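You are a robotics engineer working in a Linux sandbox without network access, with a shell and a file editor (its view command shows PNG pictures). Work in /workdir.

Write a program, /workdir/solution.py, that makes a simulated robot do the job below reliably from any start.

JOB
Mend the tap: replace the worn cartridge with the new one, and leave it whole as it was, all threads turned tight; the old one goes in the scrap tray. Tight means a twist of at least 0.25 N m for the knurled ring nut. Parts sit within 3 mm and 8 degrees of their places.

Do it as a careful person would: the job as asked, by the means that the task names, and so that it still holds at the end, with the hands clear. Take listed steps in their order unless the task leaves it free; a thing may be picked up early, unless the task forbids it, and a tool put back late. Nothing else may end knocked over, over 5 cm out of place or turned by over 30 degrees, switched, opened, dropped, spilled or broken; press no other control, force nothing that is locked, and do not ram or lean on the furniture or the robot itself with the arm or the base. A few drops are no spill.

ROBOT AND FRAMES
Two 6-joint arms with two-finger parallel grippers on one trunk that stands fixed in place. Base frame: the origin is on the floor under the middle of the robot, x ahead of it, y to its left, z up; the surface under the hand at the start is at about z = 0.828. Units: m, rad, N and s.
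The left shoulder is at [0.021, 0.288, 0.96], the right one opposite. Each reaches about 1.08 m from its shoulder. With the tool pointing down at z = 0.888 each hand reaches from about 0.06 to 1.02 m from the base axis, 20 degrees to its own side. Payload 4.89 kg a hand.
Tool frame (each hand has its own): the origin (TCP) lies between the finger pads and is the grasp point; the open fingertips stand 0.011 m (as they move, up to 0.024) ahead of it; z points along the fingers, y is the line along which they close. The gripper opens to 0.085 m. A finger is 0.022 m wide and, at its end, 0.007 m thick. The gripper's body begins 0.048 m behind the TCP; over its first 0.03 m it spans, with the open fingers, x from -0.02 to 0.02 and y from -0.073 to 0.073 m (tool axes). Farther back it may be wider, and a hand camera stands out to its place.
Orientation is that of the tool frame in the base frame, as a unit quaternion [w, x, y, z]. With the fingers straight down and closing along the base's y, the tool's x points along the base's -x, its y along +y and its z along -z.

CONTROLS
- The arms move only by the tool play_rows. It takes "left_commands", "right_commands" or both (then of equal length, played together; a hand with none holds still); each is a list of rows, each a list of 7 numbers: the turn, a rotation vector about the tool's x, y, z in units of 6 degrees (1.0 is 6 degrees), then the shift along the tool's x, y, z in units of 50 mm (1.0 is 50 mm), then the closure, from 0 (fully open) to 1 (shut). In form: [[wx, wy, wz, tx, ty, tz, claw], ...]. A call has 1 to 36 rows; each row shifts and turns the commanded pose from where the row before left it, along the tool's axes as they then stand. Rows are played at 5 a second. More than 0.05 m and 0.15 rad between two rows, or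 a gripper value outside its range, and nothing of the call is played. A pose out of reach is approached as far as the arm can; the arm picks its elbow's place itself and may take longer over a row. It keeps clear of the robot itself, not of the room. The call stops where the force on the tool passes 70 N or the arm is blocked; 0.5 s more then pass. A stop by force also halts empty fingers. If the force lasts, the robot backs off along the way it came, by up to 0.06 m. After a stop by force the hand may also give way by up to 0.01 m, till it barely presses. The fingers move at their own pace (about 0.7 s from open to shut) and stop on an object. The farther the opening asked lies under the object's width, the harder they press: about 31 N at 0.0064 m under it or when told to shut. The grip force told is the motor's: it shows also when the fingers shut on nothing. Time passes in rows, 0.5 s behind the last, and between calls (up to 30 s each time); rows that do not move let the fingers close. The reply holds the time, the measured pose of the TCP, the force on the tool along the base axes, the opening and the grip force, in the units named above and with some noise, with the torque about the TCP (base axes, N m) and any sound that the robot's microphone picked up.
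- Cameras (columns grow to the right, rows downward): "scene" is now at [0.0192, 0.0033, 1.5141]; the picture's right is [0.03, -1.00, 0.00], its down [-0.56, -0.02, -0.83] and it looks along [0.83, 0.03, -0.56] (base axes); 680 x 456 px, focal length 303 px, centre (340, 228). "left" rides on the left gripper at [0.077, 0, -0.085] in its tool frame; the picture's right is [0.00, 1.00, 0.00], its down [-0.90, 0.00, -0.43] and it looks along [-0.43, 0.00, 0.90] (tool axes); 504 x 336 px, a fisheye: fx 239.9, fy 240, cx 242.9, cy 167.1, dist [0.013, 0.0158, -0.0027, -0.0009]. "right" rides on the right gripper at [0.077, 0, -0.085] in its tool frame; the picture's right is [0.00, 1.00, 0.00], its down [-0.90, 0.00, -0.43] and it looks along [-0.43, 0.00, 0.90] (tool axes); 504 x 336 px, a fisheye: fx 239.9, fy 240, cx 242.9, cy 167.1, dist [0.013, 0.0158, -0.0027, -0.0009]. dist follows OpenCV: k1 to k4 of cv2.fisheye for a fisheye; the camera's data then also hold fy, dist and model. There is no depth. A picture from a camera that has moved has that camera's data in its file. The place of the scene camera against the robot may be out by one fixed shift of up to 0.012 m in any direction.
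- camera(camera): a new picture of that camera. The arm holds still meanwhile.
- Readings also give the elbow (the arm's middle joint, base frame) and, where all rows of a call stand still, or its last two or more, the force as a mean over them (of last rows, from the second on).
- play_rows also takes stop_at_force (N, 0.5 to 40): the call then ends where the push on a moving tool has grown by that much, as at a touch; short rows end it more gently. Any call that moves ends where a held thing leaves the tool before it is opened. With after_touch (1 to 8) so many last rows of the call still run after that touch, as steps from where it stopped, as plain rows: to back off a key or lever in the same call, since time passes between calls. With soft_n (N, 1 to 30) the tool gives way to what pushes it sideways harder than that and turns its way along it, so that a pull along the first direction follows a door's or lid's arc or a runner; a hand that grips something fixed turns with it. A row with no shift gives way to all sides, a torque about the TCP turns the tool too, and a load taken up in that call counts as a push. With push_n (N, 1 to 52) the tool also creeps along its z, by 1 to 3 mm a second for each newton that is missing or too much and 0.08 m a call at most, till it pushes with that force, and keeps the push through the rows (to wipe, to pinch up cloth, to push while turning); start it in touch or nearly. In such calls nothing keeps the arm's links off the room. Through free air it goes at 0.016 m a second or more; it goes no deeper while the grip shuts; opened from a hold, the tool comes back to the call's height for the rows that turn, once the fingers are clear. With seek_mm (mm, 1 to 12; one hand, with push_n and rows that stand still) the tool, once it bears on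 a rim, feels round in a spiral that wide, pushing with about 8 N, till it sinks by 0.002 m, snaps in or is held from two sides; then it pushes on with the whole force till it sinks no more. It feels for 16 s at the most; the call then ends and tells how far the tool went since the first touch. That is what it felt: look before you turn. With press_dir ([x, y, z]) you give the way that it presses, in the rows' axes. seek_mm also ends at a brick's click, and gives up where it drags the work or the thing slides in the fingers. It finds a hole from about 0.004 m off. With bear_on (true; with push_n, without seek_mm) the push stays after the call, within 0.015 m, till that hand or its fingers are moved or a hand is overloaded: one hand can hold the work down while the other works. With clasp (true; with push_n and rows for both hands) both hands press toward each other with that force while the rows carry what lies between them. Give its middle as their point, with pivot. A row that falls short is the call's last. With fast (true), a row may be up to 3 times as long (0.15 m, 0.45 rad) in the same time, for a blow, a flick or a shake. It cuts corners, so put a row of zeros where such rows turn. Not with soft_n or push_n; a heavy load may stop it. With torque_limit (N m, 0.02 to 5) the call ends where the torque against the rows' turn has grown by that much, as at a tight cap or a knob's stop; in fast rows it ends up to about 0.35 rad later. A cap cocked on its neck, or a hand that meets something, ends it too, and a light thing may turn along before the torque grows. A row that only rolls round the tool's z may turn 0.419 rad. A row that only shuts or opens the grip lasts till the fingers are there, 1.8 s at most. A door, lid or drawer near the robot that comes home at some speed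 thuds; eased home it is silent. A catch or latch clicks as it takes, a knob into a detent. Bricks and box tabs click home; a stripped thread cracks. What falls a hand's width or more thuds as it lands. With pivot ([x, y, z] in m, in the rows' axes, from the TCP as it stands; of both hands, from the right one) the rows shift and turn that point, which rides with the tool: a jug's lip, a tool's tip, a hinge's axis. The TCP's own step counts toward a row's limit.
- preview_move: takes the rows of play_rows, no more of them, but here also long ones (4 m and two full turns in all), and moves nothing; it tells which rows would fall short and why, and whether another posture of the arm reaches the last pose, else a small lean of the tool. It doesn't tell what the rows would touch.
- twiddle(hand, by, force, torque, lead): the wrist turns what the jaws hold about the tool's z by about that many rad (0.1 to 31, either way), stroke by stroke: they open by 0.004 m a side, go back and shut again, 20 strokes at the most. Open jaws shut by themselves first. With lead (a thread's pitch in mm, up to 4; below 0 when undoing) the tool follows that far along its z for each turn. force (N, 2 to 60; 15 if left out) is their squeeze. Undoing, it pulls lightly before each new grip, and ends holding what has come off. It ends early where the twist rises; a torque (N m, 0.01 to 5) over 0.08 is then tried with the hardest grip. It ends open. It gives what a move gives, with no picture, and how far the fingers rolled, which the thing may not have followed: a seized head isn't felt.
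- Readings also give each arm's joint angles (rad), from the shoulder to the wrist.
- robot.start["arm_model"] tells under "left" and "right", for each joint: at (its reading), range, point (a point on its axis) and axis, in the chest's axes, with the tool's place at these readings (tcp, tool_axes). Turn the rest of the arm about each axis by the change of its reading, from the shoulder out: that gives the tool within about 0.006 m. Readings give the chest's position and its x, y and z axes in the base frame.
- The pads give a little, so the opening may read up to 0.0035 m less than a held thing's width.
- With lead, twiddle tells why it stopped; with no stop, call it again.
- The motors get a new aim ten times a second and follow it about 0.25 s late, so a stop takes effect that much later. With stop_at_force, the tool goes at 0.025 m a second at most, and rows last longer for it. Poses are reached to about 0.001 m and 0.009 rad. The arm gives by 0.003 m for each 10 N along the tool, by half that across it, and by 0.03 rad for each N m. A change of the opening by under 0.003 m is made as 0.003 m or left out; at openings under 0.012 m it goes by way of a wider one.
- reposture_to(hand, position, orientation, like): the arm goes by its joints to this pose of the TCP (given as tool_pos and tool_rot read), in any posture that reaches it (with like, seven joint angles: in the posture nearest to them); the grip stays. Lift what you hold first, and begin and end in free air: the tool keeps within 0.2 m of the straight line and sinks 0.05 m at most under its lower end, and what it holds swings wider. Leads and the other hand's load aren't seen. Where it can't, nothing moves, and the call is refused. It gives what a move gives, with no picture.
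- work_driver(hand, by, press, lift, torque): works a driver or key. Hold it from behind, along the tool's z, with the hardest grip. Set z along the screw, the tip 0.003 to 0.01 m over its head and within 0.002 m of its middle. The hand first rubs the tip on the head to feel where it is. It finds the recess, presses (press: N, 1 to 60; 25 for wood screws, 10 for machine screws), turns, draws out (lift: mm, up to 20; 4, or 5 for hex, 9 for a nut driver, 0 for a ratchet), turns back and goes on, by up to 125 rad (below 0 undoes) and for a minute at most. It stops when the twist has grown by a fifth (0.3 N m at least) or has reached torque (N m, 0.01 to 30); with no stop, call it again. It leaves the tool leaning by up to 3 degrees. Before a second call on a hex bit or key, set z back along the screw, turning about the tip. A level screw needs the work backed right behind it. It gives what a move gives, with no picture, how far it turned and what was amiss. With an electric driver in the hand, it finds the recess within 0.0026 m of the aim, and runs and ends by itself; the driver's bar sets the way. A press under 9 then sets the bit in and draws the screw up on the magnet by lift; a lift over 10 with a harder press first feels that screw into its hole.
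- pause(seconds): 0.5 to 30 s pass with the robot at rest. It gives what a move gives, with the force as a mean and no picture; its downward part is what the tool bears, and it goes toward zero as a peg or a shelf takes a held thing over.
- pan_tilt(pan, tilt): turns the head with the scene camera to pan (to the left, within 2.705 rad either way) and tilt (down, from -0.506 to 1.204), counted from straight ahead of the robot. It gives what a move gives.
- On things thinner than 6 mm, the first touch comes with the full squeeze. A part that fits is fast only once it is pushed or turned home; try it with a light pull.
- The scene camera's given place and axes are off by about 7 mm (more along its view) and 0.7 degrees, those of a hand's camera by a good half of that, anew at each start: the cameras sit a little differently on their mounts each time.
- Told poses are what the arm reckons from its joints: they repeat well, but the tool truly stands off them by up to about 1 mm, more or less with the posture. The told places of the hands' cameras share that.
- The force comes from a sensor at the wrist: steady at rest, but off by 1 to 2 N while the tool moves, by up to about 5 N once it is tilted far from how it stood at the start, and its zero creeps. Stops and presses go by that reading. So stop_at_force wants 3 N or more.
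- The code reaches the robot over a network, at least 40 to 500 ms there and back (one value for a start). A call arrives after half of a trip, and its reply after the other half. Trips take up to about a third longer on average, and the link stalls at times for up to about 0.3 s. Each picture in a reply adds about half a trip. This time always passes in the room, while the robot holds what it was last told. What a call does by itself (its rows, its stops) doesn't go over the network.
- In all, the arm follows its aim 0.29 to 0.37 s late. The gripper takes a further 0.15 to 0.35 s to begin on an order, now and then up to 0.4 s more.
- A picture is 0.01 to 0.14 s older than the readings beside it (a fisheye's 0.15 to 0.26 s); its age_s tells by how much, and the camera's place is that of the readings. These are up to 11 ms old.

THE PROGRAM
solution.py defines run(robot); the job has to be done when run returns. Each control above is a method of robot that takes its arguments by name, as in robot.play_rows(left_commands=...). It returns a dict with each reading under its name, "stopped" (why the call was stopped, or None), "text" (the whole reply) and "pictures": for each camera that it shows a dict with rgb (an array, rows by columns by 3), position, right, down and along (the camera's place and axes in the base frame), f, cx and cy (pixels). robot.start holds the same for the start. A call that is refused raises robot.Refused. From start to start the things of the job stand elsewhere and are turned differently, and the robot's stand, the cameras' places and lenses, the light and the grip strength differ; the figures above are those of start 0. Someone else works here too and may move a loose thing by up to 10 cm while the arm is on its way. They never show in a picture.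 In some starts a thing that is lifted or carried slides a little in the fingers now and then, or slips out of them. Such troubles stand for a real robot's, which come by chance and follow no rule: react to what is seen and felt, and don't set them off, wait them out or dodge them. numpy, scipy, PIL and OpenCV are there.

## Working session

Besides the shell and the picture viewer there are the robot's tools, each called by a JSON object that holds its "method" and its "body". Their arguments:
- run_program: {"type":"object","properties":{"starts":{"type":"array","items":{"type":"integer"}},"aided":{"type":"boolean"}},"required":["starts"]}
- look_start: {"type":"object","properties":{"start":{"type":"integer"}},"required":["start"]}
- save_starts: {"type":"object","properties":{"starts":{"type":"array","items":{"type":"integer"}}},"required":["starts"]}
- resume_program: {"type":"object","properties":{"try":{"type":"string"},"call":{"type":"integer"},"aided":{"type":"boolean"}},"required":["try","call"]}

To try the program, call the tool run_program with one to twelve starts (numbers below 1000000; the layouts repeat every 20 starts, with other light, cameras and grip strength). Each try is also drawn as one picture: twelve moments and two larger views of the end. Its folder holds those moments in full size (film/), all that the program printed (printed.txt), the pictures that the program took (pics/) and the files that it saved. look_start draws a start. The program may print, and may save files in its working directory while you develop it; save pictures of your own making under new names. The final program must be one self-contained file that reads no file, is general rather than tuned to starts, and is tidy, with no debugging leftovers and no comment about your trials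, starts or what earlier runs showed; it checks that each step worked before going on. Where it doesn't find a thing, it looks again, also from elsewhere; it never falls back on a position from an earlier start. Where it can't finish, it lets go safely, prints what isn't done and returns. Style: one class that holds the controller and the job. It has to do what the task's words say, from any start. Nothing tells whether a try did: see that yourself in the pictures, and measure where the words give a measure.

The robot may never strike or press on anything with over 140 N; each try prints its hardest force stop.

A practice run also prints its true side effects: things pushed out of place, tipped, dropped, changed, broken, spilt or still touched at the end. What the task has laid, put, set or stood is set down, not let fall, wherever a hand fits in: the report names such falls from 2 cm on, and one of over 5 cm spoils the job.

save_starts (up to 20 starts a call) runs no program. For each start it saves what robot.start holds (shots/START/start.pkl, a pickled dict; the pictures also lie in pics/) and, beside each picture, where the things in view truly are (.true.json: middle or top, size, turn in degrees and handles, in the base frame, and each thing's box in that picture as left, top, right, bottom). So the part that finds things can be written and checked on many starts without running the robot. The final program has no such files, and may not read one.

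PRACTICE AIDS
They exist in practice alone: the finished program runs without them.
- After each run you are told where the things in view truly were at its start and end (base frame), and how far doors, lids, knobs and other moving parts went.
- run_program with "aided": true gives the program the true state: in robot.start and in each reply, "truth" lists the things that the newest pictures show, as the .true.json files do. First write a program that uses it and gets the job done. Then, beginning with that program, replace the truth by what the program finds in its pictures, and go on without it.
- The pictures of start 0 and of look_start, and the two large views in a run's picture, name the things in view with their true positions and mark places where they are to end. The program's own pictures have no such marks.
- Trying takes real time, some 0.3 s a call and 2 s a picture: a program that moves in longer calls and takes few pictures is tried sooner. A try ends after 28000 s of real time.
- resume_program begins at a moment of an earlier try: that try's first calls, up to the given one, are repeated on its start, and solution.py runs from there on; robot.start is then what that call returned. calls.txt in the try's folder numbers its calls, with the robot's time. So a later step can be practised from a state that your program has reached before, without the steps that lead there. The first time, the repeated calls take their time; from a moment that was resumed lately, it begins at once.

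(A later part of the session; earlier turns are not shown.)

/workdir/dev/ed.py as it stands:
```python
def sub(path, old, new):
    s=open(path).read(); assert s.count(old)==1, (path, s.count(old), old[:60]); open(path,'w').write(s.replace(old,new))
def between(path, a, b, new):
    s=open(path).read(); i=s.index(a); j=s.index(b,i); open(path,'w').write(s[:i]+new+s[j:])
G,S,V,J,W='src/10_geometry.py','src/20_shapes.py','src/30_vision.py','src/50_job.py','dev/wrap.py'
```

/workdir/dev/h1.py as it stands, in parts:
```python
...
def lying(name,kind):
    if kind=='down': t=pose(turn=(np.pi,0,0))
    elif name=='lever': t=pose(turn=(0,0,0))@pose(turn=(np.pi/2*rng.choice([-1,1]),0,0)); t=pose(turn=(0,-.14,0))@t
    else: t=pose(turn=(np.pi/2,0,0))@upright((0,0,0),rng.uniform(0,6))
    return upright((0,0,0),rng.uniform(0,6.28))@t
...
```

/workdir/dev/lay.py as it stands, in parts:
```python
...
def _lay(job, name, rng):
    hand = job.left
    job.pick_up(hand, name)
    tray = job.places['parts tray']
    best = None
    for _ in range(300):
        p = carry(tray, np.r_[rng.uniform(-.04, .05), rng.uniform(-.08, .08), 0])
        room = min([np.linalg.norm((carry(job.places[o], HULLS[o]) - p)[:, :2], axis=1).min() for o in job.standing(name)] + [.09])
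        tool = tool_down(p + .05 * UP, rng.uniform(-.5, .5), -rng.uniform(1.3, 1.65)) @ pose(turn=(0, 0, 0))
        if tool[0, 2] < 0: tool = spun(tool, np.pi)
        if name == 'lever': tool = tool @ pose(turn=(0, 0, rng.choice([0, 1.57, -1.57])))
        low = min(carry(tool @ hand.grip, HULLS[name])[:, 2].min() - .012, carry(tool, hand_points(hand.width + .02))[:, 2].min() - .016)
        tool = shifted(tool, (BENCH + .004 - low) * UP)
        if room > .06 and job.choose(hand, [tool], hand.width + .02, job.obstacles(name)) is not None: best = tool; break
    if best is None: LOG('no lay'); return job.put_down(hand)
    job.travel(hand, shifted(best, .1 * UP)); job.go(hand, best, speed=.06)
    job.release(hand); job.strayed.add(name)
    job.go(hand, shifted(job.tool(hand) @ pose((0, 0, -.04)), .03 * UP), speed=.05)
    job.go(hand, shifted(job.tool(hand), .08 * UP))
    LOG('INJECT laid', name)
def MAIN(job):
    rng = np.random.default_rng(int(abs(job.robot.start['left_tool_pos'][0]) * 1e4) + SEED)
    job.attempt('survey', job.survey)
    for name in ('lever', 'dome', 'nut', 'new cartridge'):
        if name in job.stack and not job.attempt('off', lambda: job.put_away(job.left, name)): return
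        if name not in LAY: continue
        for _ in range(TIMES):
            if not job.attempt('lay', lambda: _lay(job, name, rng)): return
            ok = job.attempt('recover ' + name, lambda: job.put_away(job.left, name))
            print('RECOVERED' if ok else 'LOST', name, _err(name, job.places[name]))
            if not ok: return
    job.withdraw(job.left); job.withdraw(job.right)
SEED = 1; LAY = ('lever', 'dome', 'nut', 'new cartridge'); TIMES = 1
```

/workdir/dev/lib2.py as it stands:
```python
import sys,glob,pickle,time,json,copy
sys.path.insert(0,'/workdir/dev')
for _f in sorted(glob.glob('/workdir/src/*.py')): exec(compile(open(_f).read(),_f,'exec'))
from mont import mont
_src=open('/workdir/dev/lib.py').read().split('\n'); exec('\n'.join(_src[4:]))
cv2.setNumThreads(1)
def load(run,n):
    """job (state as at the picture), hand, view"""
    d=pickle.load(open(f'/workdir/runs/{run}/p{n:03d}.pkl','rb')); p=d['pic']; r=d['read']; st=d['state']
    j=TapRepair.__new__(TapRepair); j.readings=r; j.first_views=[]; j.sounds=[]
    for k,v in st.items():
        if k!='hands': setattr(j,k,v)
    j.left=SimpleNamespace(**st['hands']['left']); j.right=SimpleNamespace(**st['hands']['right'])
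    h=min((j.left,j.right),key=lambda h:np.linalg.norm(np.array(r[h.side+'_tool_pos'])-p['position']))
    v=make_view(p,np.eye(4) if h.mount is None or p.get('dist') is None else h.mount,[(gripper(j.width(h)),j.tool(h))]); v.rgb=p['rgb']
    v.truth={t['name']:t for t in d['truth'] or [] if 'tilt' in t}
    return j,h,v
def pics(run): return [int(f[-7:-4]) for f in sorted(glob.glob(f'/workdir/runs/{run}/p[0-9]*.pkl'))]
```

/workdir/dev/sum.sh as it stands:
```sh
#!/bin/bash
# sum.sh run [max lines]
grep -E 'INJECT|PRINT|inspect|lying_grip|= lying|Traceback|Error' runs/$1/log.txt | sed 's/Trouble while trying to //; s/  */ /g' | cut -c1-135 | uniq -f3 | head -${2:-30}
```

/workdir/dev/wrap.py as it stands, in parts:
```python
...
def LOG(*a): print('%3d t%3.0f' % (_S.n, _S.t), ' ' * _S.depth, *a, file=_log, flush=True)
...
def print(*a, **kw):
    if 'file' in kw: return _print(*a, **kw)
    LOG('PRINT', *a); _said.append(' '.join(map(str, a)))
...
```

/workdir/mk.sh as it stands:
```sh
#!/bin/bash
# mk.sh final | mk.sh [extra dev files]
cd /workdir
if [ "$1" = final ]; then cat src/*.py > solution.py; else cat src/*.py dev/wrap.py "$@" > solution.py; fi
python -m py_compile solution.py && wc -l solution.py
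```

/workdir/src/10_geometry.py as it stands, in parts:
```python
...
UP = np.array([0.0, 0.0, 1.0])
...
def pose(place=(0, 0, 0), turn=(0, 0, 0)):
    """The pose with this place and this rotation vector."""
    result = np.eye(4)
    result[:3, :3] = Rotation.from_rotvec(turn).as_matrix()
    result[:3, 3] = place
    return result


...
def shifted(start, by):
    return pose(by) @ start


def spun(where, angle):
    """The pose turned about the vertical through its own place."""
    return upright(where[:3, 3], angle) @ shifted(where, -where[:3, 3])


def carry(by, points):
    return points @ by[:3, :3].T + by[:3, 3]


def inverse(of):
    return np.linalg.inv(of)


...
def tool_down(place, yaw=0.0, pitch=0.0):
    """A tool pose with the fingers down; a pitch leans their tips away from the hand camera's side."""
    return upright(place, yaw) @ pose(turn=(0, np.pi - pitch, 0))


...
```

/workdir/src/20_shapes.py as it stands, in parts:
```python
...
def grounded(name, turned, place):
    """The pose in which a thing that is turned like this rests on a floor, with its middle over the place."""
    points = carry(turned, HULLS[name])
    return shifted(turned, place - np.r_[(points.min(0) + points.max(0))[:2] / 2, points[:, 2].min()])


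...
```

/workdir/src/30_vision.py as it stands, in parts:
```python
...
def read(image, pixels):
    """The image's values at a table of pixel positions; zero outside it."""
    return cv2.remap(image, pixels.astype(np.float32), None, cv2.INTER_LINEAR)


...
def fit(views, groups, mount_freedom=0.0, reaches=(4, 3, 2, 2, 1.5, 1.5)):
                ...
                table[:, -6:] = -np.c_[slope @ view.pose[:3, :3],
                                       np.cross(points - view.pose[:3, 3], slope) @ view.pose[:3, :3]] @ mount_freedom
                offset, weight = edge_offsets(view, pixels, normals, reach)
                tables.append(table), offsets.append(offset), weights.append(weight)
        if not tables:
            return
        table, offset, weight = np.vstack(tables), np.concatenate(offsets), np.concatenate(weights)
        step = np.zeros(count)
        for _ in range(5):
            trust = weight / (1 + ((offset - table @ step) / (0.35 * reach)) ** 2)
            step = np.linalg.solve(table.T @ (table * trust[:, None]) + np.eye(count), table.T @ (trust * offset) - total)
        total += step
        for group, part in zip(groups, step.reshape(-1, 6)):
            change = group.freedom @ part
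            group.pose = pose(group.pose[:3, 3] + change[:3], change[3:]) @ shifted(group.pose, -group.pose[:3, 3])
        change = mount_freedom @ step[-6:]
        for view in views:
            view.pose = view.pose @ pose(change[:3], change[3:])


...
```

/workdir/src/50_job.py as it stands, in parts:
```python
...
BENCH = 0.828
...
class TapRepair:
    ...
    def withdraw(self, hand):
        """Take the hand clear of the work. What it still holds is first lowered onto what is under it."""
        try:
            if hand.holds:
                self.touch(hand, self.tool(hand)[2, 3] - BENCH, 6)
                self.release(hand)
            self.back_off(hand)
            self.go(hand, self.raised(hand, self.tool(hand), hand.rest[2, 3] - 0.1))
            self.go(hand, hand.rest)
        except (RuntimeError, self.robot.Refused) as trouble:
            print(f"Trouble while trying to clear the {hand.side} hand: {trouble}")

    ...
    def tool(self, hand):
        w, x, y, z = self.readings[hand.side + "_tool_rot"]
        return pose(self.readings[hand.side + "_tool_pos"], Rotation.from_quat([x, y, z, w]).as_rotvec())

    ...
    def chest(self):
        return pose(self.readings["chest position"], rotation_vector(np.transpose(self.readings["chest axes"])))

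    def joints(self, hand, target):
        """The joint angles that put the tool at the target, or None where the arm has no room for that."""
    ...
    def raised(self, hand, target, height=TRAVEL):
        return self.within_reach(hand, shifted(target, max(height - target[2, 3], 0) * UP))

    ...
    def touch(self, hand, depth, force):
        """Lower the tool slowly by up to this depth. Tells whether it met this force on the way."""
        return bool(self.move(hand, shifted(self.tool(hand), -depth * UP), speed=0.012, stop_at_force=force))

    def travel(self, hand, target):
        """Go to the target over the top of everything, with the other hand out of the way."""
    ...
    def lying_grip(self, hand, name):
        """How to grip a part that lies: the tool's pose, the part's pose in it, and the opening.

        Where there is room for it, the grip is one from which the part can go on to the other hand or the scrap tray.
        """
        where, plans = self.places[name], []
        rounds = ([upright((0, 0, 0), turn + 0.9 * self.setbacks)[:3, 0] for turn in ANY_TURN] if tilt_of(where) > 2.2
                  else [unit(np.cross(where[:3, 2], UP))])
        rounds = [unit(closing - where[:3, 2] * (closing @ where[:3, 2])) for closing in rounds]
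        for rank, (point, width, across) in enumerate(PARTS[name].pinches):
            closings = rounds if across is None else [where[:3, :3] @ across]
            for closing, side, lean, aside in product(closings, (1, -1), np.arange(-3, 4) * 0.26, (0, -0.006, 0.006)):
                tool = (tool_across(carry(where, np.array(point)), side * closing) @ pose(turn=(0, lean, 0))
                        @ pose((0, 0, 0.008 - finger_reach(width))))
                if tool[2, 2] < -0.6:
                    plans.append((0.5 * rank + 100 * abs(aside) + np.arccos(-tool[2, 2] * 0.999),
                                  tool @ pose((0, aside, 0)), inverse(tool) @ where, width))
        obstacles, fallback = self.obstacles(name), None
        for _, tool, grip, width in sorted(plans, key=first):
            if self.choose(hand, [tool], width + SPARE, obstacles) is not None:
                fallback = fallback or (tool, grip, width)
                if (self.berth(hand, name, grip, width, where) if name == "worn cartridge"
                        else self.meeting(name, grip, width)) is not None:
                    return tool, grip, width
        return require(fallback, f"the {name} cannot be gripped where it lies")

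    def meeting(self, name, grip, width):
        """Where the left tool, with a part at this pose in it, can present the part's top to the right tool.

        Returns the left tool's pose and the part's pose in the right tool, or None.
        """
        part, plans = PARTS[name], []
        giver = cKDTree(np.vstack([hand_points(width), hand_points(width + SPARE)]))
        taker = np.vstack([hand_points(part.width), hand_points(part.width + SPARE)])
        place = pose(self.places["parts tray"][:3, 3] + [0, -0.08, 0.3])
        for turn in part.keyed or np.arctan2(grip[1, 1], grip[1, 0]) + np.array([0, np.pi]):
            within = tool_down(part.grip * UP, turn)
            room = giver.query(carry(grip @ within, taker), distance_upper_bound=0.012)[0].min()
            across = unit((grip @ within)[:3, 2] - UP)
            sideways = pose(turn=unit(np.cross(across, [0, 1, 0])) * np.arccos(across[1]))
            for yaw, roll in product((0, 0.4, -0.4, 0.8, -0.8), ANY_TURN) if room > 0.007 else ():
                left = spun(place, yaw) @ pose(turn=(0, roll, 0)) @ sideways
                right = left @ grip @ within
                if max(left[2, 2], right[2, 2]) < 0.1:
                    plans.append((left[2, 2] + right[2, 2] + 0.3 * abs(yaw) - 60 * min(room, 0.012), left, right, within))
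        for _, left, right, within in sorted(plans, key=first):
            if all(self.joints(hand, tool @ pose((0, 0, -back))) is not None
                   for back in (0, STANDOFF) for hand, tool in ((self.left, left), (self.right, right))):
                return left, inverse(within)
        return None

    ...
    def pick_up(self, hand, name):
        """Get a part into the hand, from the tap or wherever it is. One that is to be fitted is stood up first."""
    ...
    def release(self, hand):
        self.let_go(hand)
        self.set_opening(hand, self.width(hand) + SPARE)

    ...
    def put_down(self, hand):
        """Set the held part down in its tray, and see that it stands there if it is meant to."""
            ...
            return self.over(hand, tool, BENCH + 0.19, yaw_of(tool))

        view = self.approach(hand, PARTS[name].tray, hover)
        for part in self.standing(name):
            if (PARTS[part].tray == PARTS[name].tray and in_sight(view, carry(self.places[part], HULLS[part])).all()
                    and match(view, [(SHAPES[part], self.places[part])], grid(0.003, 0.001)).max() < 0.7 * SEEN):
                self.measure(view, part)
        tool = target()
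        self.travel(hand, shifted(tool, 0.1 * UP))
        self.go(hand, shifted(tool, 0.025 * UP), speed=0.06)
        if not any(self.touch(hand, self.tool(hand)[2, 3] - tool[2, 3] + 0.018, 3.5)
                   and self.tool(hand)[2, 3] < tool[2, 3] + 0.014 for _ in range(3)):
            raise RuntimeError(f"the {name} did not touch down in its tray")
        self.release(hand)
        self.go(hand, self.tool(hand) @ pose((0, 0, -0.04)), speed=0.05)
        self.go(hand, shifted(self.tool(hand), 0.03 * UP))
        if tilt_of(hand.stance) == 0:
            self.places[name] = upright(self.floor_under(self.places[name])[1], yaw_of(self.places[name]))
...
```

{"method": "run_program", "body": {"starts": [4,10], "aided": true}}

```text
start 4: the program ran to its end; ended at 358 s after 185 calls; force stops 0; side effects: mx lever is still touched; picture: runs/022_start4/film.png
truly, at the start (base frame, m): spare mixer tap middle [0.559, 0.069, 0.895], turned -59.0 degrees; new cartridge middle [0.585, 0.251, 0.868], turned 61.0 degrees; cover dome middle [0.585, 0.085, 0.964], turned -59.0 degrees; tap lever middle [0.557, 0.068, 0.999], turned -59.0 degrees; scrap tray top [0.511, -0.137, 0.832], turned -99.0 degrees; scrap tray middle [0.511, -0.137, 0.843], turned -99.0 degrees; tap parts tray middle [0.564, 0.34, 0.834], turned -90.0 degrees; measuring jug middle [0.79, 0.37, 0.9], turned 110.0 degrees; rechargeable battery middle [0.73, -0.15, 0.853], turned -80.0 degrees; rechargeable battery middle [0.75, -0.115, 0.853], turned -80.0 degrees; battery tester test button middle [0.746, -0.234, 0.851], slid to -0.0 (shut 0.0, open 0.003); battery tester middle [0.78, -0.23, 0.848], turned -84.0 degrees; silver ring middle [0.73, 0.01, 0.832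], turned -90.0 degrees; mixer tap leaflet middle [0.561, 0.709, 0.961], turned -96.0 degrees; wax disc middle [0.75, 0.56, 0.836], turned -80.0 degrees; reading glasses middle [0.76, 0.15, 0.849], turned -78.0 degrees
truly, at the end (base frame, m): spare mixer tap middle [0.559, 0.069, 0.895], turned -59.0 degrees; new cartridge middle [0.585, 0.251, 0.868], turned 61.0 degrees; knurled ring nut middle [0.585, 0.085, 0.961], turned -59.0 degrees; cover dome middle [0.585, 0.085, 0.964], turned -59.0 degrees; tap lever middle [0.486, 0.261, 1.048], turned -30.0 degrees; worn cartridge middle [0.583, 0.084, 0.964], turned -59.0 degrees; tap parts tray middle [0.564, 0.34, 0.834], turned -90.0 degrees; measuring jug middle [0.79, 0.37, 0.9], turned 110.0 degrees; reading glasses middle [0.76, 0.15, 0.849], turned -78.0 degrees; top centre bench drawer middle [0.65, 0.252, 0.682], slid to 0.0 (shut 0.0, open 0.38); silver ring middle [0.73, 0.01, 0.832], turned -90.0 degrees; wax disc middle [0.75, 0.56, 0.836], turned -80.0 degrees; brass bangle middle [0.865, 0.23, 0.832], turned -90.0 degrees; mixer tap leaflet middle [0.561, 0.709, 0.961], turned -96.0 degrees
truly, parts that move: battery tester test button slides from 0 (shut) to 3 (open) mm: -0 at the start, -0 to -0 on the way, -0 at the end; ultraviolet box lid turns from 0 (shut) to 100 (open) degrees: -0 at the start, -0 to -0 on the way, -0 at the end; top centre bench drawer slides from 0 (shut) to 380 (open) mm: 0 at the start, 0 to 0 on the way, 0 at the end; wax warmer heat dial turns from 0 (shut) to 180 (open) degrees: 0 at the start, 0 to 0 on the way, 0 at the end; middle centre bench drawer slides from 0 (shut) to 380 (open) mm: 0 at the start, 0 to 0 on the way, 0 at the end; ultrasonic cleaner start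 button slides from 0 (shut) to 3 (open) mm: -0 at the start, -0 to -0 on the way, -0 at the end
t 358.0 calls 185 cpu 66 troubles 10 LOST lever err [  36.7   90.1 -200.5] yaw 101.5 tilt 174.6/1

start 10: the program ran to its end; ended at 735 s after 347 calls; force stops 0; side effects: none; picture: runs/022_start10/film.png
truly, at the start (base frame, m): spare mixer tap middle [0.579, -0.041, 0.895], turned -65.0 degrees; new cartridge middle [0.528, 0.145, 0.868], turned 158.0 degrees; cover dome middle [0.607, -0.028, 0.964], turned -65.0 degrees; tap lever middle [0.578, -0.042, 0.999], turned -65.0 degrees; scrap tray top [0.508, -0.296, 0.832], turned -82.0 degrees; scrap tray middle [0.508, -0.296, 0.843], turned -82.0 degrees; rechargeable battery middle [0.73, -0.25, 0.853], turned -80.0 degrees; rechargeable battery middle [0.75, -0.215, 0.853], turned -80.0 degrees; battery tester test button middle [0.746, -0.334, 0.851], slid to -0.0 (shut 0.0, open 0.003); battery tester middle [0.78, -0.33, 0.848], turned -84.0 degrees; silver ring middle [0.73, -0.09, 0.832], turned -90.0 degrees; rinsing cup middle [0.85, -0.17, 0.874], turned -90.0 degrees; ultraviolet box lid middle [0.784, -0.53, 0.885], turned to -0.0 degrees (shut 0.0, open 100.0)
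truly, at the end (base frame, m): spare mixer tap middle [0.579, -0.041, 0.895], turned -65.0 degrees; new cartridge middle [0.551, 0.172, 0.868], turned 153.0 degrees; knurled ring nut middle [0.503, 0.214, 0.84], turned 50.0 degrees; cover dome middle [0.608, 0.206, 0.847], turned -56.0 degrees; tap lever middle [0.541, 0.295, 0.849], turned -86.0 degrees; worn cartridge middle [0.605, -0.028, 0.964], turned -65.0 degrees; scrap tray top [0.508, -0.296, 0.832], turned -82.0 degrees; scrap tray middle [0.508, -0.296, 0.843], turned -82.0 degrees; tap parts tray middle [0.554, 0.247, 0.834], turned -86.0 degrees; mixer tap leaflet middle [0.576, 0.698, 0.961], turned -87.0 degrees
truly, parts that move: battery tester test button slides from 0 (shut) to 3 (open) mm: -0 at the start, -0 to -0 on the way, -0 at the end; ultraviolet box lid turns from 0 (shut) to 100 (open) degrees: -0 at the start, -0 to -0 on the way, -0 at the end; ultraviolet box start button slides from 0 (shut) to 3 (open) mm: -0 at the start, -0 to -0 on the way, -0 at the end; top centre bench drawer slides from 0 (shut) to 380 (open) mm: 0 at the start, 0 to 0 on the way, 0 at the end; wax warmer heat dial turns from 0 (shut) to 180 (open) degrees: 0 at the start, 0 to 0 on the way, 0 at the end; ultrasonic cleaner start button slides from 0 (shut) to 3 (open) mm: -0 at the start, -0 to -0 on the way, -0 at the end; middle centre bench drawer slides from 0 (shut) to 380 (open) mm: 0 at the start, 0 to 0 on the way, 0 at the end
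t 734.4 calls 347 cpu 47 troubles 3 RECOVERED new cartridge err [-0.1  0.1  0. ] yaw 1.2 tilt 0.0/0
```

```bash
cd /workdir; dev/sum.sh 022_start10 16; dev/sum.sh 022_start4 12; grep -A32 "> stand_up" runs/022_start4/log.txt | sed 's/  */ /g' | cut -c1-170 | head -40
```

```text
 92 t191 INJECT laid lever
109 t222 = inspect left lever at [596.6 266.3 847. ] q0.50 err [ 0.7 -0.8 -0.6] yaw 0.5 tilt 2.6/0 cpu15
133 t284 PRINT RECOVERED lever err [-0.4 0.5 0.5] yaw -0.2 tilt 0.0/0
202 t414 PRINT RECOVERED dome err [-0.3 0.2 0.5] yaw 0.5 tilt 0.0/0
291 t632 PRINT RECOVERED nut err [-0.2 -0.2 0. ] yaw -105.6 tilt 0.0/0
342 t722 PRINT RECOVERED new cartridge err [-0.1 0.1 0. ] yaw 1.2 tilt 0.0/0
 92 t169 INJECT laid lever
110 t204 = inspect left lever at [593.7 327.4 847. ] q0.67 err [-0.3 -0.9 1.5] yaw 1.5 tilt 174.6/176 cpu15
110 t204 > lying_grip left lever
140 t288 PRINT recover lever: the right hand cannot reach its aim
185 t358 PRINT LOST lever err [ 36.7 90.1 -200.5] yaw 101.5 tilt 174.6/1
119 t239 > stand_up lever
121 t240 = measure_grip left lever q0.56 grip [-0.6 -0.1 7. ] [4.6 0.1] err [-0.4 -0.9 2.1] yaw 0.9 tilt 174.6/176 PRIOR [-0.6 -1.4 1.8] yaw 1.8 tilt 174.5/176 cpu0
123 t244 . l 7 at [ 554.3 340.5 1052.2] F [ 0.5 -0.2 -1.4] Tz -0.02 w40.8 
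124 t250 . l 26 at [ 564.7 260.6 1127.9] F [-1.6 0.1 2. ] Tz 0.15 w40.8 
126 t251 = measure_grip left lever q0.55 grip [-0.5 -0.1 7.7] [4.7 0.1] err [ 0.2 2.3 -0.8] yaw 158.4 tilt 87.6/92 PRIOR [ 0.1 3. -1. ] yaw 150.0 tilt 87.6/92 cpu0
127 t257 . r 23 at [ 563.4 147.9 1131.1] F [-2.8 -1.9 -0.1] Tz -0.34 w57.3 
128 t261 . r 3 stop_a=8 at [ 564.8 228.3 1127.6] F [-3.4 -2.1 -0.9] Tz -0.43 w57.3 
131 t268 . l 9 at [ 564.6 340.1 1131.8] F [-1.2 -0.1 3.1] Tz 0.11 w57.3 
132 t270 . r 9 at [ 564.7 148.4 1130.3] F [-3.2 -1.3 -2.1] Tz -0.41 w41.5 
132 t270 > put_down right
133 t272 . l 1 at [ 564.7 340. 1131.8] F [-1.1 -0.3 3. ] Tz 0.11 w57.3 
134 t276 . l 16 at [ 400.2 419.5 1198. ] F [ 0.4 -0.1 -0.1] Tz -0.02 w57.3 
135 t282 . r 21 at [ 508.1 301.4 1051.5] F [-0.6 0.1 -1. ] Tz 0.01 w41.5 
136 t283 . r 2 at [ 513.9 309.7 1018.7] F [-0.6 -0.1 -1.2] Tz 0.01 w41.5 
138 t284 = measure_grip right lever q0.60 grip [-0. 0.1 20.9] [-0. 0.] err [ 0.4 -0.5 1.2] yaw -0.2 tilt 0.2/2 PRIOR [ 0.6 -0.6 -2.9] yaw -0.1 tilt 0.3/2 cpu0
138 t284 = measure parts tray True q0.76 err [ 3. -2.1 0.5] yaw -0.1 tilt 0.0/0 cpu0
139 t287 . r 2 at [ 509.4 301.5 1052.2] F [-0.8 -0.2 -1.5] Tz -0.02 w41.5 
140 t288 . r 1 at [ 503.5 289.1 1051.2] F [-0.4 -0.2 -1.6] Tz 0.01 w41.5 
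140 t288 !! the right hand cannot reach its aim
140 t288 PRINT Trouble while trying to recover lever: the right hand cannot reach its aim
140 t288 > put_down right
141 t291 . r 3 at [ 514.8 307.9 1018.4] F [-0.2 -0.3 -0.7] Tz 0.01 w41.5 
143 t292 = measure_grip right lever q0.60 grip [-0. 0. 20.4] [-0. -0.] err [ 0.5 -0.3 1.3] yaw -0.1 tilt 0.3/2 PRIOR [ 0.3 -0.2 0.9] yaw -0.2 tilt 0.4/2 cpu0
143 t292 = measure parts tray True q0.76 err [ 3.1 -2. 0.5] yaw -0.2 tilt 0.0/0 cpu0
144 t295 . r 2 at [ 509.6 299.6 1052.3] F [-0.3 -0.4 -1.8] Tz 0.01 w41.5 
145 t296 . r 1 at [ 504.2 288.9 1052.3] F [-0.1 0.3 -1.2] Tz 0.0 w41.5 
145 t296 !! the right hand cannot reach its aim
145 t296 PRINT Trouble while trying to recover lever: the right hand cannot reach its aim
145 t296 > put_down right
146 t298 . r 3 at [ 515.1 308.4 1017.6] F [-1.3 -0.3 -1. ] Tz 0.02 w41.5 
148 t299 = measure_grip right lever q0.58 grip [-0. -0. 20.7] [-0. -0.] err [ 0.8 -0.8 0.6] yaw -0.1 tilt 0.3/1 PRIOR [ 0.8 -0.8 0.9] yaw -0.1 tilt 0.3/1 cpu0
148 t299 = measure parts tray True q0.75 err [ 3. -1.9 0.5] yaw -0.1 tilt 0.0/0 cpu0
149 t302 . r 2 at [ 509.6 299.9 1051.4] F [-0.3 -0.3 -1.8] Tz 0.01 w41.5 
```

```bash
cd /workdir; python - <<'E'
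exec(open('dev/ed.py').read())
sub(J,'''        self.travel(hand, shifted(tool, 0.1 * UP))
''','''        self.travel(hand, self.raised(hand, tool, tool[2, 3] + 0.1))
''')
sub(J,'''                self.touch(hand, self.tool(hand)[2, 3] - BENCH, 6)
                self.release(hand)''','''                for _ in range(5):
                    if self.touch(hand, 0.07, 6):
                        break
                self.release(hand)''')
sub('dev/lay.py',"tool = tool_down(p + .05 * UP, rng.uniform(-.5, .5), -rng.uniform(1.3, 1.65)) @ pose(turn=(0, 0, 0))\n        if tool[0, 2] < 0: tool = spun(tool, np.pi)","tool = tool_down(p + .05 * UP, rng.uniform(-.7, .7), rng.choice([-1, 1]) * rng.uniform(1.25, 1.7))\n        if tool[0, 2] < 0: tool = spun(tool, np.pi)\n        if tool[2, 0] < 0: continue")
sub('dev/lay.py',"if room > .06 and","if room > .05 and")
E
./mk.sh dev/lay.py
```

```text
1519 solution.py
```

{"method": "run_program", "body": {"starts": [4,10,1], "aided": true}}

```text
start 4: the program ran to its end; ended at 884 s after 452 calls; force stops 0; side effects: none; picture: runs/023_start4/film.png
truly, at the start (base frame, m): spare mixer tap middle [0.559, 0.069, 0.895], turned -59.0 degrees; new cartridge middle [0.585, 0.251, 0.868], turned 61.0 degrees; cover dome middle [0.585, 0.085, 0.964], turned -59.0 degrees; tap lever middle [0.557, 0.068, 0.999], turned -59.0 degrees; scrap tray top [0.511, -0.137, 0.832], turned -99.0 degrees; scrap tray middle [0.511, -0.137, 0.843], turned -99.0 degrees; tap parts tray middle [0.564, 0.34, 0.834], turned -90.0 degrees; measuring jug middle [0.79, 0.37, 0.9], turned 110.0 degrees; rechargeable battery middle [0.73, -0.15, 0.853], turned -80.0 degrees; rechargeable battery middle [0.75, -0.115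, 0.853], turned -80.0 degrees; battery tester test button middle [0.746, -0.234, 0.851], slid to -0.0 (shut 0.0, open 0.003); battery tester middle [0.78, -0.23, 0.848], turned -84.0 degrees; silver ring middle [0.73, 0.01, 0.832], turned -90.0 degrees; mixer tap leaflet middle [0.561, 0.709, 0.961], turned -96.0 degrees; wax disc middle [0.75, 0.56, 0.836], turned -80.0 degrees; reading glasses middle [0.76, 0.15, 0.849], turned -78.0 degrees
truly, at the end (base frame, m): spare mixer tap middle [0.559, 0.069, 0.895], turned -59.0 degrees; new cartridge middle [0.593, 0.266, 0.868], turned 61.0 degrees; knurled ring nut middle [0.62, 0.33, 0.84], turned 138.0 degrees; cover dome middle [0.512, 0.296, 0.847], turned 54.0 degrees; tap lever middle [0.534, 0.394, 0.849], turned -56.0 degrees; worn cartridge middle [0.583, 0.084, 0.964], turned -59.0 degrees; scrap tray top [0.511, -0.137, 0.832], turned -99.0 degrees; tap parts tray middle [0.564, 0.34, 0.834], turned -90.0 degrees; mixer tap leaflet middle [0.561, 0.709, 0.961], turned -96.0 degrees; paper tissue middle [0.56, -0.65, 0.828], its own corners [[0.487, -0.606, 0.828], [0.516, -0.723, 0.828], [0.633, -0.694, 0.828], [0.604, -0.577, 0.828]], 100% lying open
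truly, parts that move: battery tester test button slides from 0 (shut) to 3 (open) mm: -0 at the start, -0 to -0 on the way, -0 at the end; ultraviolet box lid turns from 0 (shut) to 100 (open) degrees: -0 at the start, -0 to -0 on the way, -0 at the end; top centre bench drawer slides from 0 (shut) to 380 (open) mm: 0 at the start, 0 to 0 on the way, 0 at the end; wax warmer heat dial turns from 0 (shut) to 180 (open) degrees: 0 at the start, 0 to 0 on the way, 0 at the end; middle centre bench drawer slides from 0 (shut) to 380 (open) mm: 0 at the start, 0 to 0 on the way, 0 at the end; ultrasonic cleaner start button slides from 0 (shut) to 3 (open) mm: -0 at the start, -0 to -0 on the way, -0 at the end
t 883.6 calls 452 cpu 67 troubles 3 RECOVERED new cartridge err [-0.4 -0.1  0. ] yaw -0.6 tilt 0.0/0

start 10: the program ran to its end; ended at 1202 s after 534 calls; force stops 0; side effects: none; picture: runs/023_start10/film.png
truly, at the start (base frame, m): spare mixer tap middle [0.579, -0.041, 0.895], turned -65.0 degrees; new cartridge middle [0.528, 0.145, 0.868], turned 158.0 degrees; cover dome middle [0.607, -0.028, 0.964], turned -65.0 degrees; tap lever middle [0.578, -0.042, 0.999], turned -65.0 degrees; scrap tray top [0.508, -0.296, 0.832], turned -82.0 degrees; scrap tray middle [0.508, -0.296, 0.843], turned -82.0 degrees; rechargeable battery middle [0.73, -0.25, 0.853], turned -80.0 degrees; rechargeable battery middle [0.75, -0.215, 0.853], turned -80.0 degrees; battery tester test button middle [0.746, -0.334, 0.851], slid to -0.0 (shut 0.0, open 0.003); battery tester middle [0.78, -0.33, 0.848], turned -84.0 degrees; silver ring middle [0.73, -0.09, 0.832], turned -90.0 degrees; rinsing cup middle [0.85, -0.17, 0.874], turned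 -90.0 degrees; ultraviolet box lid middle [0.784, -0.53, 0.885], turned to -0.0 degrees (shut 0.0, open 100.0)
truly, at the end (base frame, m): spare mixer tap middle [0.579, -0.041, 0.895], turned -65.0 degrees; new cartridge middle [0.61, 0.322, 0.868], turned 153.0 degrees; knurled ring nut middle [0.501, 0.214, 0.84], turned 51.0 degrees; cover dome middle [0.608, 0.206, 0.847], turned -92.0 degrees; tap lever middle [0.524, 0.294, 0.849], turned -85.0 degrees; worn cartridge middle [0.605, -0.028, 0.964], turned -65.0 degrees; scrap tray top [0.508, -0.296, 0.832], turned -82.0 degrees; scrap tray middle [0.508, -0.296, 0.843], turned -82.0 degrees; tap parts tray middle [0.554, 0.247, 0.834], turned -86.0 degrees; mixer tap leaflet middle [0.576, 0.698, 0.961], turned -87.0 degrees
truly, parts that move: battery tester test button slides from 0 (shut) to 3 (open) mm: -0 at the start, -0 to -0 on the way, -0 at the end; ultraviolet box lid turns from 0 (shut) to 100 (open) degrees: -0 at the start, -0 to -0 on the way, -0 at the end; ultraviolet box start button slides from 0 (shut) to 3 (open) mm: -0 at the start, -0 to -0 on the way, -0 at the end; top centre bench drawer slides from 0 (shut) to 380 (open) mm: 0 at the start, 0 to 0 on the way, 0 at the end; wax warmer heat dial turns from 0 (shut) to 180 (open) degrees: 0 at the start, 0 to 0 on the way, 0 at the end; ultrasonic cleaner start button slides from 0 (shut) to 3 (open) mm: -0 at the start, -0 to -0 on the way, -0 at the end; middle centre bench drawer slides from 0 (shut) to 380 (open) mm: 0 at the start, 0 to 0 on the way, 0 at the end
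t 1201.4 calls 534 cpu 92 troubles 5 RECOVERED new cartridge err [-0.2 -0.3  0. ] yaw 1.1 tilt 0.0/0

start 1: the program ran to its end; ended at 1078 s after 481 calls; force stops 0; side effects: none; picture: runs/023_start1/film.png
truly, at the start (base frame, m): spare mixer tap middle [0.739, 0.056, 0.895], turned -65.0 degrees; new cartridge middle [0.748, 0.244, 0.868], turned -97.0 degrees; cover dome middle [0.766, 0.069, 0.964], turned -65.0 degrees; tap lever middle [0.737, 0.055, 0.999], turned -65.0 degrees; scrap tray top [0.757, -0.202, 0.832], turned -68.0 degrees
truly, at the end (base frame, m): spare mixer tap middle [0.739, 0.056, 0.895], turned -65.0 degrees; new cartridge middle [0.752, 0.247, 0.868], turned -93.0 degrees; knurled ring nut middle [0.731, 0.328, 0.84], turned 17.0 degrees; cover dome middle [0.642, 0.262, 0.847], turned -76.0 degrees; tap lever middle [0.668, 0.377, 0.849], turned -62.0 degrees; worn cartridge middle [0.765, 0.068, 0.964], turned -65.0 degrees; scrap tray top [0.757, -0.202, 0.832], turned -68.0 degrees
truly, parts that move: battery tester test button slides from 0 (shut) to 3 (open) mm: -0 at the start, -0 to -0 on the way, -0 at the end; scent diffuser mist button slides from 0 (shut) to 3 (open) mm: -0 at the start, -0 to -0 on the way, -0 at the end; ultraviolet box lid turns from 0 (shut) to 100 (open) degrees: -0 at the start, -0 to -0 on the way, -0 at the end; top right bench drawer slides from 0 (shut) to 380 (open) mm: 0 at the start, 0 to 0 on the way, 0 at the end; ultraviolet box start button slides from 0 (shut) to 3 (open) mm: -0 at the start, -0 to -0 on the way, -0 at the end; top centre bench drawer slides from 0 (shut) to 380 (open) mm: 0 at the start, 0 to 0 on the way, 0 at the end;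 wax warmer heat dial turns from 0 (shut) to 180 (open) degrees: 0 at the start, 0 to 0 on the way, 0 at the end; middle centre bench drawer slides from 0 (shut) to 380 (open) mm: 0 at the start, 0 to 0 on the way, 0 at the end
t 1077.5 calls 481 cpu 94 troubles 4 RECOVERED new cartridge err [ 0.  -0.4  0. ] yaw 0.2 tilt 0.0/0
```

```bash
cd /workdir; for s in 4 10 1; do echo == $s; dev/sum.sh 023_start$s 24 | grep -v INJECT; grep -c "no lay" runs/023_start$s/log.txt; done
```

```text
== 4
110 t205 = inspect left lever at [593.2 327. 847. ] q0.51 err [ 2.4 -3.2 3.7] yaw -24.2 tilt 92.1/90 cpu17
110 t205 > lying_grip left lever
172 t341 PRINT RECOVERED lever err [ 0.4 -0.1 0.5] yaw 0.4 tilt 0.0/0
236 t457 = inspect left dome at [604.6 336.3 847. ] q0.56 err [0.5 0. 0.6] yaw 115.0 tilt 178.2/180 cpu7
236 t457 > lying_grip left dome
299 t583 PRINT RECOVERED dome err [ 0.8 -0.2 0.5] yaw -114.8 tilt 0.0/0
396 t795 PRINT RECOVERED nut err [-0.3 -0.6 0. ] yaw -107.5 tilt 0.0/0
447 t872 PRINT RECOVERED new cartridge err [-0.4 -0.1 0. ] yaw -0.6 tilt 0.0/0
2
== 10
111 t236 = inspect left lever at [592.9 231.2 847. ] q0.35 err [102.4 -2.3 0.2] yaw -12.6 tilt 89.9/90 cpu16
131 t289 = inspect left lever at [562.9 312.6 848. ] q0.57 err [ 0.4 -0.2 0.6] yaw 8.6 tilt 90.9/90 cpu17
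131 t289 > lying_grip left lever
194 t441 PRINT RECOVERED lever err [-1.7 -0.8 0.5] yaw -0.1 tilt 0.0/0
233 t522 PRINT lay: the left hand fell short of its aim
282 t628 = inspect left dome at [538.2 217.9 847. ] q0.43 err [-0.2 1.3 0.3] yaw -122.7 tilt 178.1/180 cpu8
282 t628 > lying_grip left dome
301 t680 PRINT recover dome: the right hand cannot reach its aim
327 t731 = inspect left dome at [608.4 206.4 847. ] q0.46 err [0.4 0.5 0.7] yaw 113.5 tilt 177.8/180 cpu7
327 t731 > lying_grip left dome
391 t879 PRINT RECOVERED dome err [-0.7 0.3 0.5] yaw -113.6 tilt 0.0/0
477 t1095 PRINT RECOVERED nut err [0.5 0.1 0. ] yaw -106.9 tilt 0.0/0
529 t1188 PRINT RECOVERED new cartridge err [-0.2 -0.3 0. ] yaw 1.1 tilt 0.0/0
2
== 1
106 t226 = inspect left lever at [717.4 346.4 847. ] q0.37 err [ 4.7 27.3 29.6] yaw 43.0 tilt 41.0/176 cpu17
126 t280 = inspect left lever at [691. 345.2 848. ] q0.63 err [-0.3 1.1 1.6] yaw -0.5 tilt 175.4/176 cpu17
126 t280 > lying_grip left lever
188 t438 PRINT RECOVERED lever err [-0.5 0.1 0.5] yaw -1.3 tilt 0.0/0
249 t560 = inspect left dome at [689.5 308.6 847. ] q0.52 err [-0.3 -0.2 0.7] yaw -12.1 tilt 179.2/180 cpu7
249 t560 > lying_grip left dome
310 t698 PRINT RECOVERED dome err [0.2 0.3 0.5] yaw 13.1 tilt 0.0/0
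389 t898 PRINT recover nut: the fingers did not shut on the nut
407 t933 = inspect left nut at [749.4 326.9 847. ] q0.76 err [0. 0.5 0.1] yaw -109.2 tilt 0.9/0 cpu9
432 t988 PRINT RECOVERED nut err [0.5 0.3 0. ] yaw -109.6 tilt 0.0/0
476 t1066 PRINT RECOVERED new cartridge err [ 0. -0.4 0. ] yaw 0.2 tilt 0.0/0
2
```

```bash
cd /workdir; grep -B12 "recover dome: the right" runs/023_start10/log.txt | sed 's/  */ /g' | cut -c1-170; grep -B6 "lay: the left" runs/023_start10/log.txt | sed 's/  */ /g' | cut -c1-190; sed -n '/^2[23][0-9] /p' runs/023_start10/truth.jsonl | head -1;  python - <<'E'
import json
for l in open('runs/023_start10/truth.jsonl'):
    r=json.loads(l)
    if 228<=r['n']<=233 and r['stopped']: print(r['stopped'])
E
```

```text
287 t649 . l 1 at [503. 247.9 914.8] F [0.3 0.4 0.9] Tz 0.0 w72.4 
288 t652 . l 2 stop_a=8 at [503.1 248.5 863.9] F [ 0.3 -0.3 0.1] Tz 0.01 w72.4 
290 t656 . l 5 stop_a=20 at [503.8 248.3 876.3] F [ 0.3 0.3 -0.8] Tz -0.01 w57.2 
291 t658 . l 5 at [502.8 248.4 923.7] F [ 0.1 0.6 -0.8] Tz -0.05 w57.2 
291 t658 > stand_up dome
293 t660 = measure_grip left dome q0.36 grip [-0.2 -0.1 -0.4] [ 0.8 -0. ] err [0.2 1.3 1.4] yaw -123.0 tilt 178.1/179 PRIOR [ 0.4 1.3 -0.5] yaw -123.0 tilt 178.1/179 cpu0
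295 t665 . l 7 at [ 502.6 248.3 1052. ] F [ 0.6 0.4 -0.4] Tz -0.03 w57.2 
296 t671 . l 25 at [ 554. 166. 1127.5] F [ 3.7 0.5 -0.2] Tz -0.65 w57.2 
298 t672 = measure_grip left dome q0.40 grip [-0.2 0.2 -1.1] [ 0.9 -0. ] err [0.1 1.8 1.1] yaw 23.8 tilt 89.6/90 PRIOR [0.3 1.1 1.1] yaw 22.0 tilt 89.6/90 cpu0
300 t677 . r 9 at [ 399.3 -478.8 1281.4] F [-0.5 -0.3 -0.3] Tz -0.05 w72.4 
301 t680 . l 9 at [ 553.7 245.6 1128.3] F [ 3.3 -0.1 0. ] Tz -0.62 w57.2 
301 t680 !! the right hand cannot reach its aim
301 t680 PRINT Trouble while trying to recover dome: the right hand cannot reach its aim
228 t507 . l 5 stop_a=20 at [607. 205.6 867.7] F [ 0. 0.1 -0.6] Tz -0.04 w56.8 
229 t509 . l 5 at [606.4 205.7 916.1] F [ 0. 0.5 -0.6] Tz -0.03 w56.8 
230 t511 . l 7 at [ 605.3 206. 1051.7] F [ 0.6 0.3 -1.2] Tz -0.02 w56.8 
231 t517 . l 24 at [ 583.1 226.1 1051.7] F [ 1.3 -5.9 4.8] Tz 0.78 w56.8 
232 t519 . l 4 at [583.8 227.3 978.6] F [ 1.3 -5.8 5.4] Tz 0.78 w56.8 
233 t522 . l 9 at [583.3 227.9 899.1] F [ 0.8 -5.8 4.7] Tz 0.74 w56.8 the arm was blocked (forearm on so 
233 t522 PRINT Trouble while trying to lay: the left hand fell short of its aim
stopped in row 9 (left hand): the arm was blocked (forearm on something outside); the commanded pose is now the measured one
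```

```bash
cd /workdir; python - <<'E'
exec(open('dev/ed.py').read())
sub(J,'''            if all(self.joints(hand, tool @ pose((0, 0, -back))) is not None
                   for back in (0, STANDOFF) for hand, tool in ((self.left, left), (self.right, right))):
''','''            if all(self.joints(hand, spun(tool @ pose((0, 0, -back), (0, 0, play)), play)) is not None
                   for back, play in product((STANDOFF, 0), (-0.06, 0.06))
                   for hand, tool in ((self.right, right), (self.left, left))):
''')
sub(J,'if tool[2, 2] < -0.6:','if tool[2, 2] < -0.7:')
E
cat > dev/h2.py <<'E'
from lib2 import *
exec(open('h1.py').read().split('for run in')[0].split('\n',1)[1])
def pts(j,hand,T):
    q=j.joints(hand,T); m=hand.model; total=np.eye(4); out=[]
    for a,at,p,ax in zip(q,m['at'],np.array(m['point']),np.array(m['axis'])):
        out.append(carry(j.chest(),carry(total,p))); t=pose(turn=ax*(a-at)); total=total@shifted(t,p-carry(t,p))
    return np.array(out)[4:]
for run in sys.argv[1:]:
  j,h,v=load(run,pics(run)[20]); j.setbacks=0; tray=j.places['parts tray'][:3,3]
  for name,kind in (('lever','down'),('lever','side'),('dome','down'),('dome','side'),('new cartridge','side')):
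        j.places[name]=grounded(name,lying(name,kind),carry(j.places['parts tray'],np.r_[0,0.03,.004])); j.strayed={name}
        tool,grip,w=j.lying_grip(j.left,name); m=j.meeting(name,grip,w); r=m[0]@grip@inverse(m[1]); B=pose((0,0,-.08))
        print(run[-7:],name,kind,'l%d'%np.degrees(np.arccos(-tool[2,2]*.9999)),'L',*np.round(pts(j,j.left,m[0]@B)-tray,2),'R',*np.round(pts(j,j.right,r@B)-tray,2),'cam',np.round([m[0][2,0],r[2,0]],1))
        del j.places[name]
E
cd dev; export OMP_NUM_THREADS=1 OPENBLAS_NUM_THREADS=1; python h2.py 021_start21 021_start31 021_start23 021_start30
```

```text
start21 lever down l14 L [-0.09  0.34  0.44] [-0.03  0.23  0.44] [-0.    0.14  0.33] R [-0.01 -0.56  0.25] [-0.05 -0.44  0.25] [-0.   -0.33  0.33] cam [-1.   0.1]
start21 lever side l8 L [-0.19  0.24  0.53] [-0.15  0.12  0.53] [-0.04  0.08  0.45] R [-0.08 -0.48  0.47] [-0.13 -0.37  0.47] [-0.04 -0.26  0.45] cam [ 0.7 -0.3]
start21 dome down l0 L [-0.05  0.36  0.4 ] [-0.    0.24  0.4 ] [-0.    0.14  0.3 ] R [ 0.03 -0.55  0.2 ] [ 0.   -0.43  0.2 ] [ 0.   -0.33  0.3 ] cam [-0.5  0.9]
start21 dome side l0 L [-0.19  0.24  0.53] [-0.15  0.12  0.53] [-0.04  0.08  0.45] R [-0.08 -0.48  0.46] [-0.13 -0.36  0.46] [-0.04 -0.26  0.45] cam [-0.7 -0.3]
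start21 new cartridge side l14 L [-0.16  0.21  0.56] [-0.13  0.09  0.56] [-0.02  0.06  0.47] R [-0.07 -0.47  0.55] [-0.12 -0.36  0.55] [-0.03 -0.26  0.51] cam [ 0.6 -0.5]
start31 lever down l0 L [0.09 0.34 0.4 ] [0.13 0.22 0.4 ] [0.09 0.12 0.3 ] R [-0.11 -0.53  0.2 ] [-0.14 -0.41  0.2 ] [-0.1  -0.31  0.3 ] cam [-0.9  0.5]
start31 lever side l14 L [-0.12  0.26  0.54] [-0.1   0.13  0.54] [0.   0.08 0.46] R [-0.08 -0.47  0.48] [-0.13 -0.36  0.48] [-0.04 -0.25  0.44] cam [-0.  -0.1]
start31 dome down l0 L [0.09 0.34 0.4 ] [0.13 0.22 0.4 ] [0.09 0.12 0.3 ] R [-0.1  -0.52  0.2 ] [-0.14 -0.4   0.2 ] [-0.1  -0.31  0.3 ] cam [ 0. -1.]
start31 dome side l0 L [-0.18  0.25  0.51] [-0.16  0.13  0.51] [-0.04  0.08  0.45] R [-0.09 -0.47  0.47] [-0.14 -0.36  0.47] [-0.04 -0.26  0.45] cam [0.7 0.3]
start31 new cartridge side l0 L [-0.05  0.26  0.56] [-0.03  0.13  0.56] [0.04 0.08 0.45] R [ 0.   -0.51  0.55] [-0.03 -0.38  0.55] [ 0.05 -0.29  0.48] cam [0.7 0.1]
start23 lever down l0 L [-0.07  0.35  0.4 ] [0.   0.24 0.4 ] [0.   0.14 0.3 ] R [ 0.05 -0.55  0.2 ] [ 0.   -0.43  0.2 ] [ 0.   -0.33  0.3 ] cam [0.9 0.5]
start23 lever side l16 L [-0.17  0.24  0.54] [-0.1   0.13  0.54] [-0.02  0.1   0.43] R [-0.03 -0.51  0.44] [-0.1  -0.4   0.44] [-0.02 -0.28  0.44] cam [-0.8  0.1]
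start23 dome down l0 L [-0.07  0.35  0.4 ] [-0.    0.24  0.4 ] [-0.    0.14  0.3 ] R [ 0.05 -0.54  0.2 ] [ 0.   -0.43  0.2 ] [-0.   -0.33  0.3 ] cam [0.5 0.9]
start23 dome side l0 L [-0.07  0.23  0.57] [-0.02  0.11  0.57] [0.04 0.08 0.45] R [ 0.03 -0.48  0.5 ] [-0.03 -0.37  0.5 ] [ 0.04 -0.26  0.45] cam [-0.7 -0.3]
start23 new cartridge side l0 L [-0.07  0.23  0.57] [-0.02  0.11  0.57] [0.04 0.08 0.45] R [ 0.03 -0.52  0.53] [-0.02 -0.4   0.53] [ 0.05 -0.29  0.48] cam [ 0.7 -0.3]
start30 lever down l0 L [0.09 0.34 0.4 ] [0.13 0.22 0.4 ] [0.09 0.12 0.3 ] R [-0.1  -0.53  0.2 ] [-0.14 -0.41  0.2 ] [-0.1  -0.31  0.3 ] cam [-0.5  0.9]
start30 lever side l8 L [-0.05  0.25  0.56] [-0.03  0.13  0.56] [0.04 0.08 0.45] R [ 0.01 -0.48  0.51] [-0.03 -0.36  0.51] [ 0.04 -0.26  0.45] cam [-0.7  0.3]
start30 dome down l0 L [0.09 0.34 0.4 ] [0.13 0.22 0.4 ] [0.09 0.12 0.3 ] R [-0.09 -0.52  0.2 ] [-0.14 -0.4   0.2 ] [-0.1  -0.31  0.3 ] cam [0.5 0.9]
start30 dome side l0 L [-0.19  0.25  0.52] [-0.16  0.12  0.52] [-0.04  0.08  0.45] R [-0.08 -0.48  0.46] [-0.14 -0.36  0.46] [-0.04 -0.26  0.45] cam [0.7 0.3]
start30 new cartridge side l0 L [-0.05  0.25  0.56] [-0.03  0.13  0.56] [0.04 0.08 0.45] R [ 0.01 -0.51  0.55] [-0.03 -0.39  0.55] [ 0.05 -0.29  0.48] cam [0.7 0.4]
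```

```bash
cd /workdir; python - <<'E'
exec(open('dev/ed.py').read())
sub(J,'[0, -0.08, 0.3]','[0, -0.08, 0.35]')
sub('dev/lay.py',"rng.uniform(1.25, 1.7))","(rng.uniform(1.25, 1.6) if name in ('lever', 'dome') else rng.uniform(.8, 1.15)))")
sub('dev/lay.py',"    job.pick_up(hand, name)\n","""    if name == 'nut':
        job.places[name] = job.places[name] @ pose((0, 0, .016), (np.pi, 0, 0))
        try: job.pick_up(hand, name)
        except RuntimeError as e: LOG('PRINT fake', e)
        else: job.put_down(hand)
        job.strayed.add(name); return
    job.pick_up(hand, name)
""")
sub('dev/lay.py',"LAY = ('lever', 'dome', 'nut', 'new cartridge')","LAY = ('nut', 'new cartridge')")
sub('dev/lay.py',"for name in ('lever', 'dome', 'nut', 'new cartridge'):","for name in ('new cartridge', 'lever', 'dome', 'nut'):")
E
./mk.sh dev/lay.py
```

```text
1526 solution.py
```

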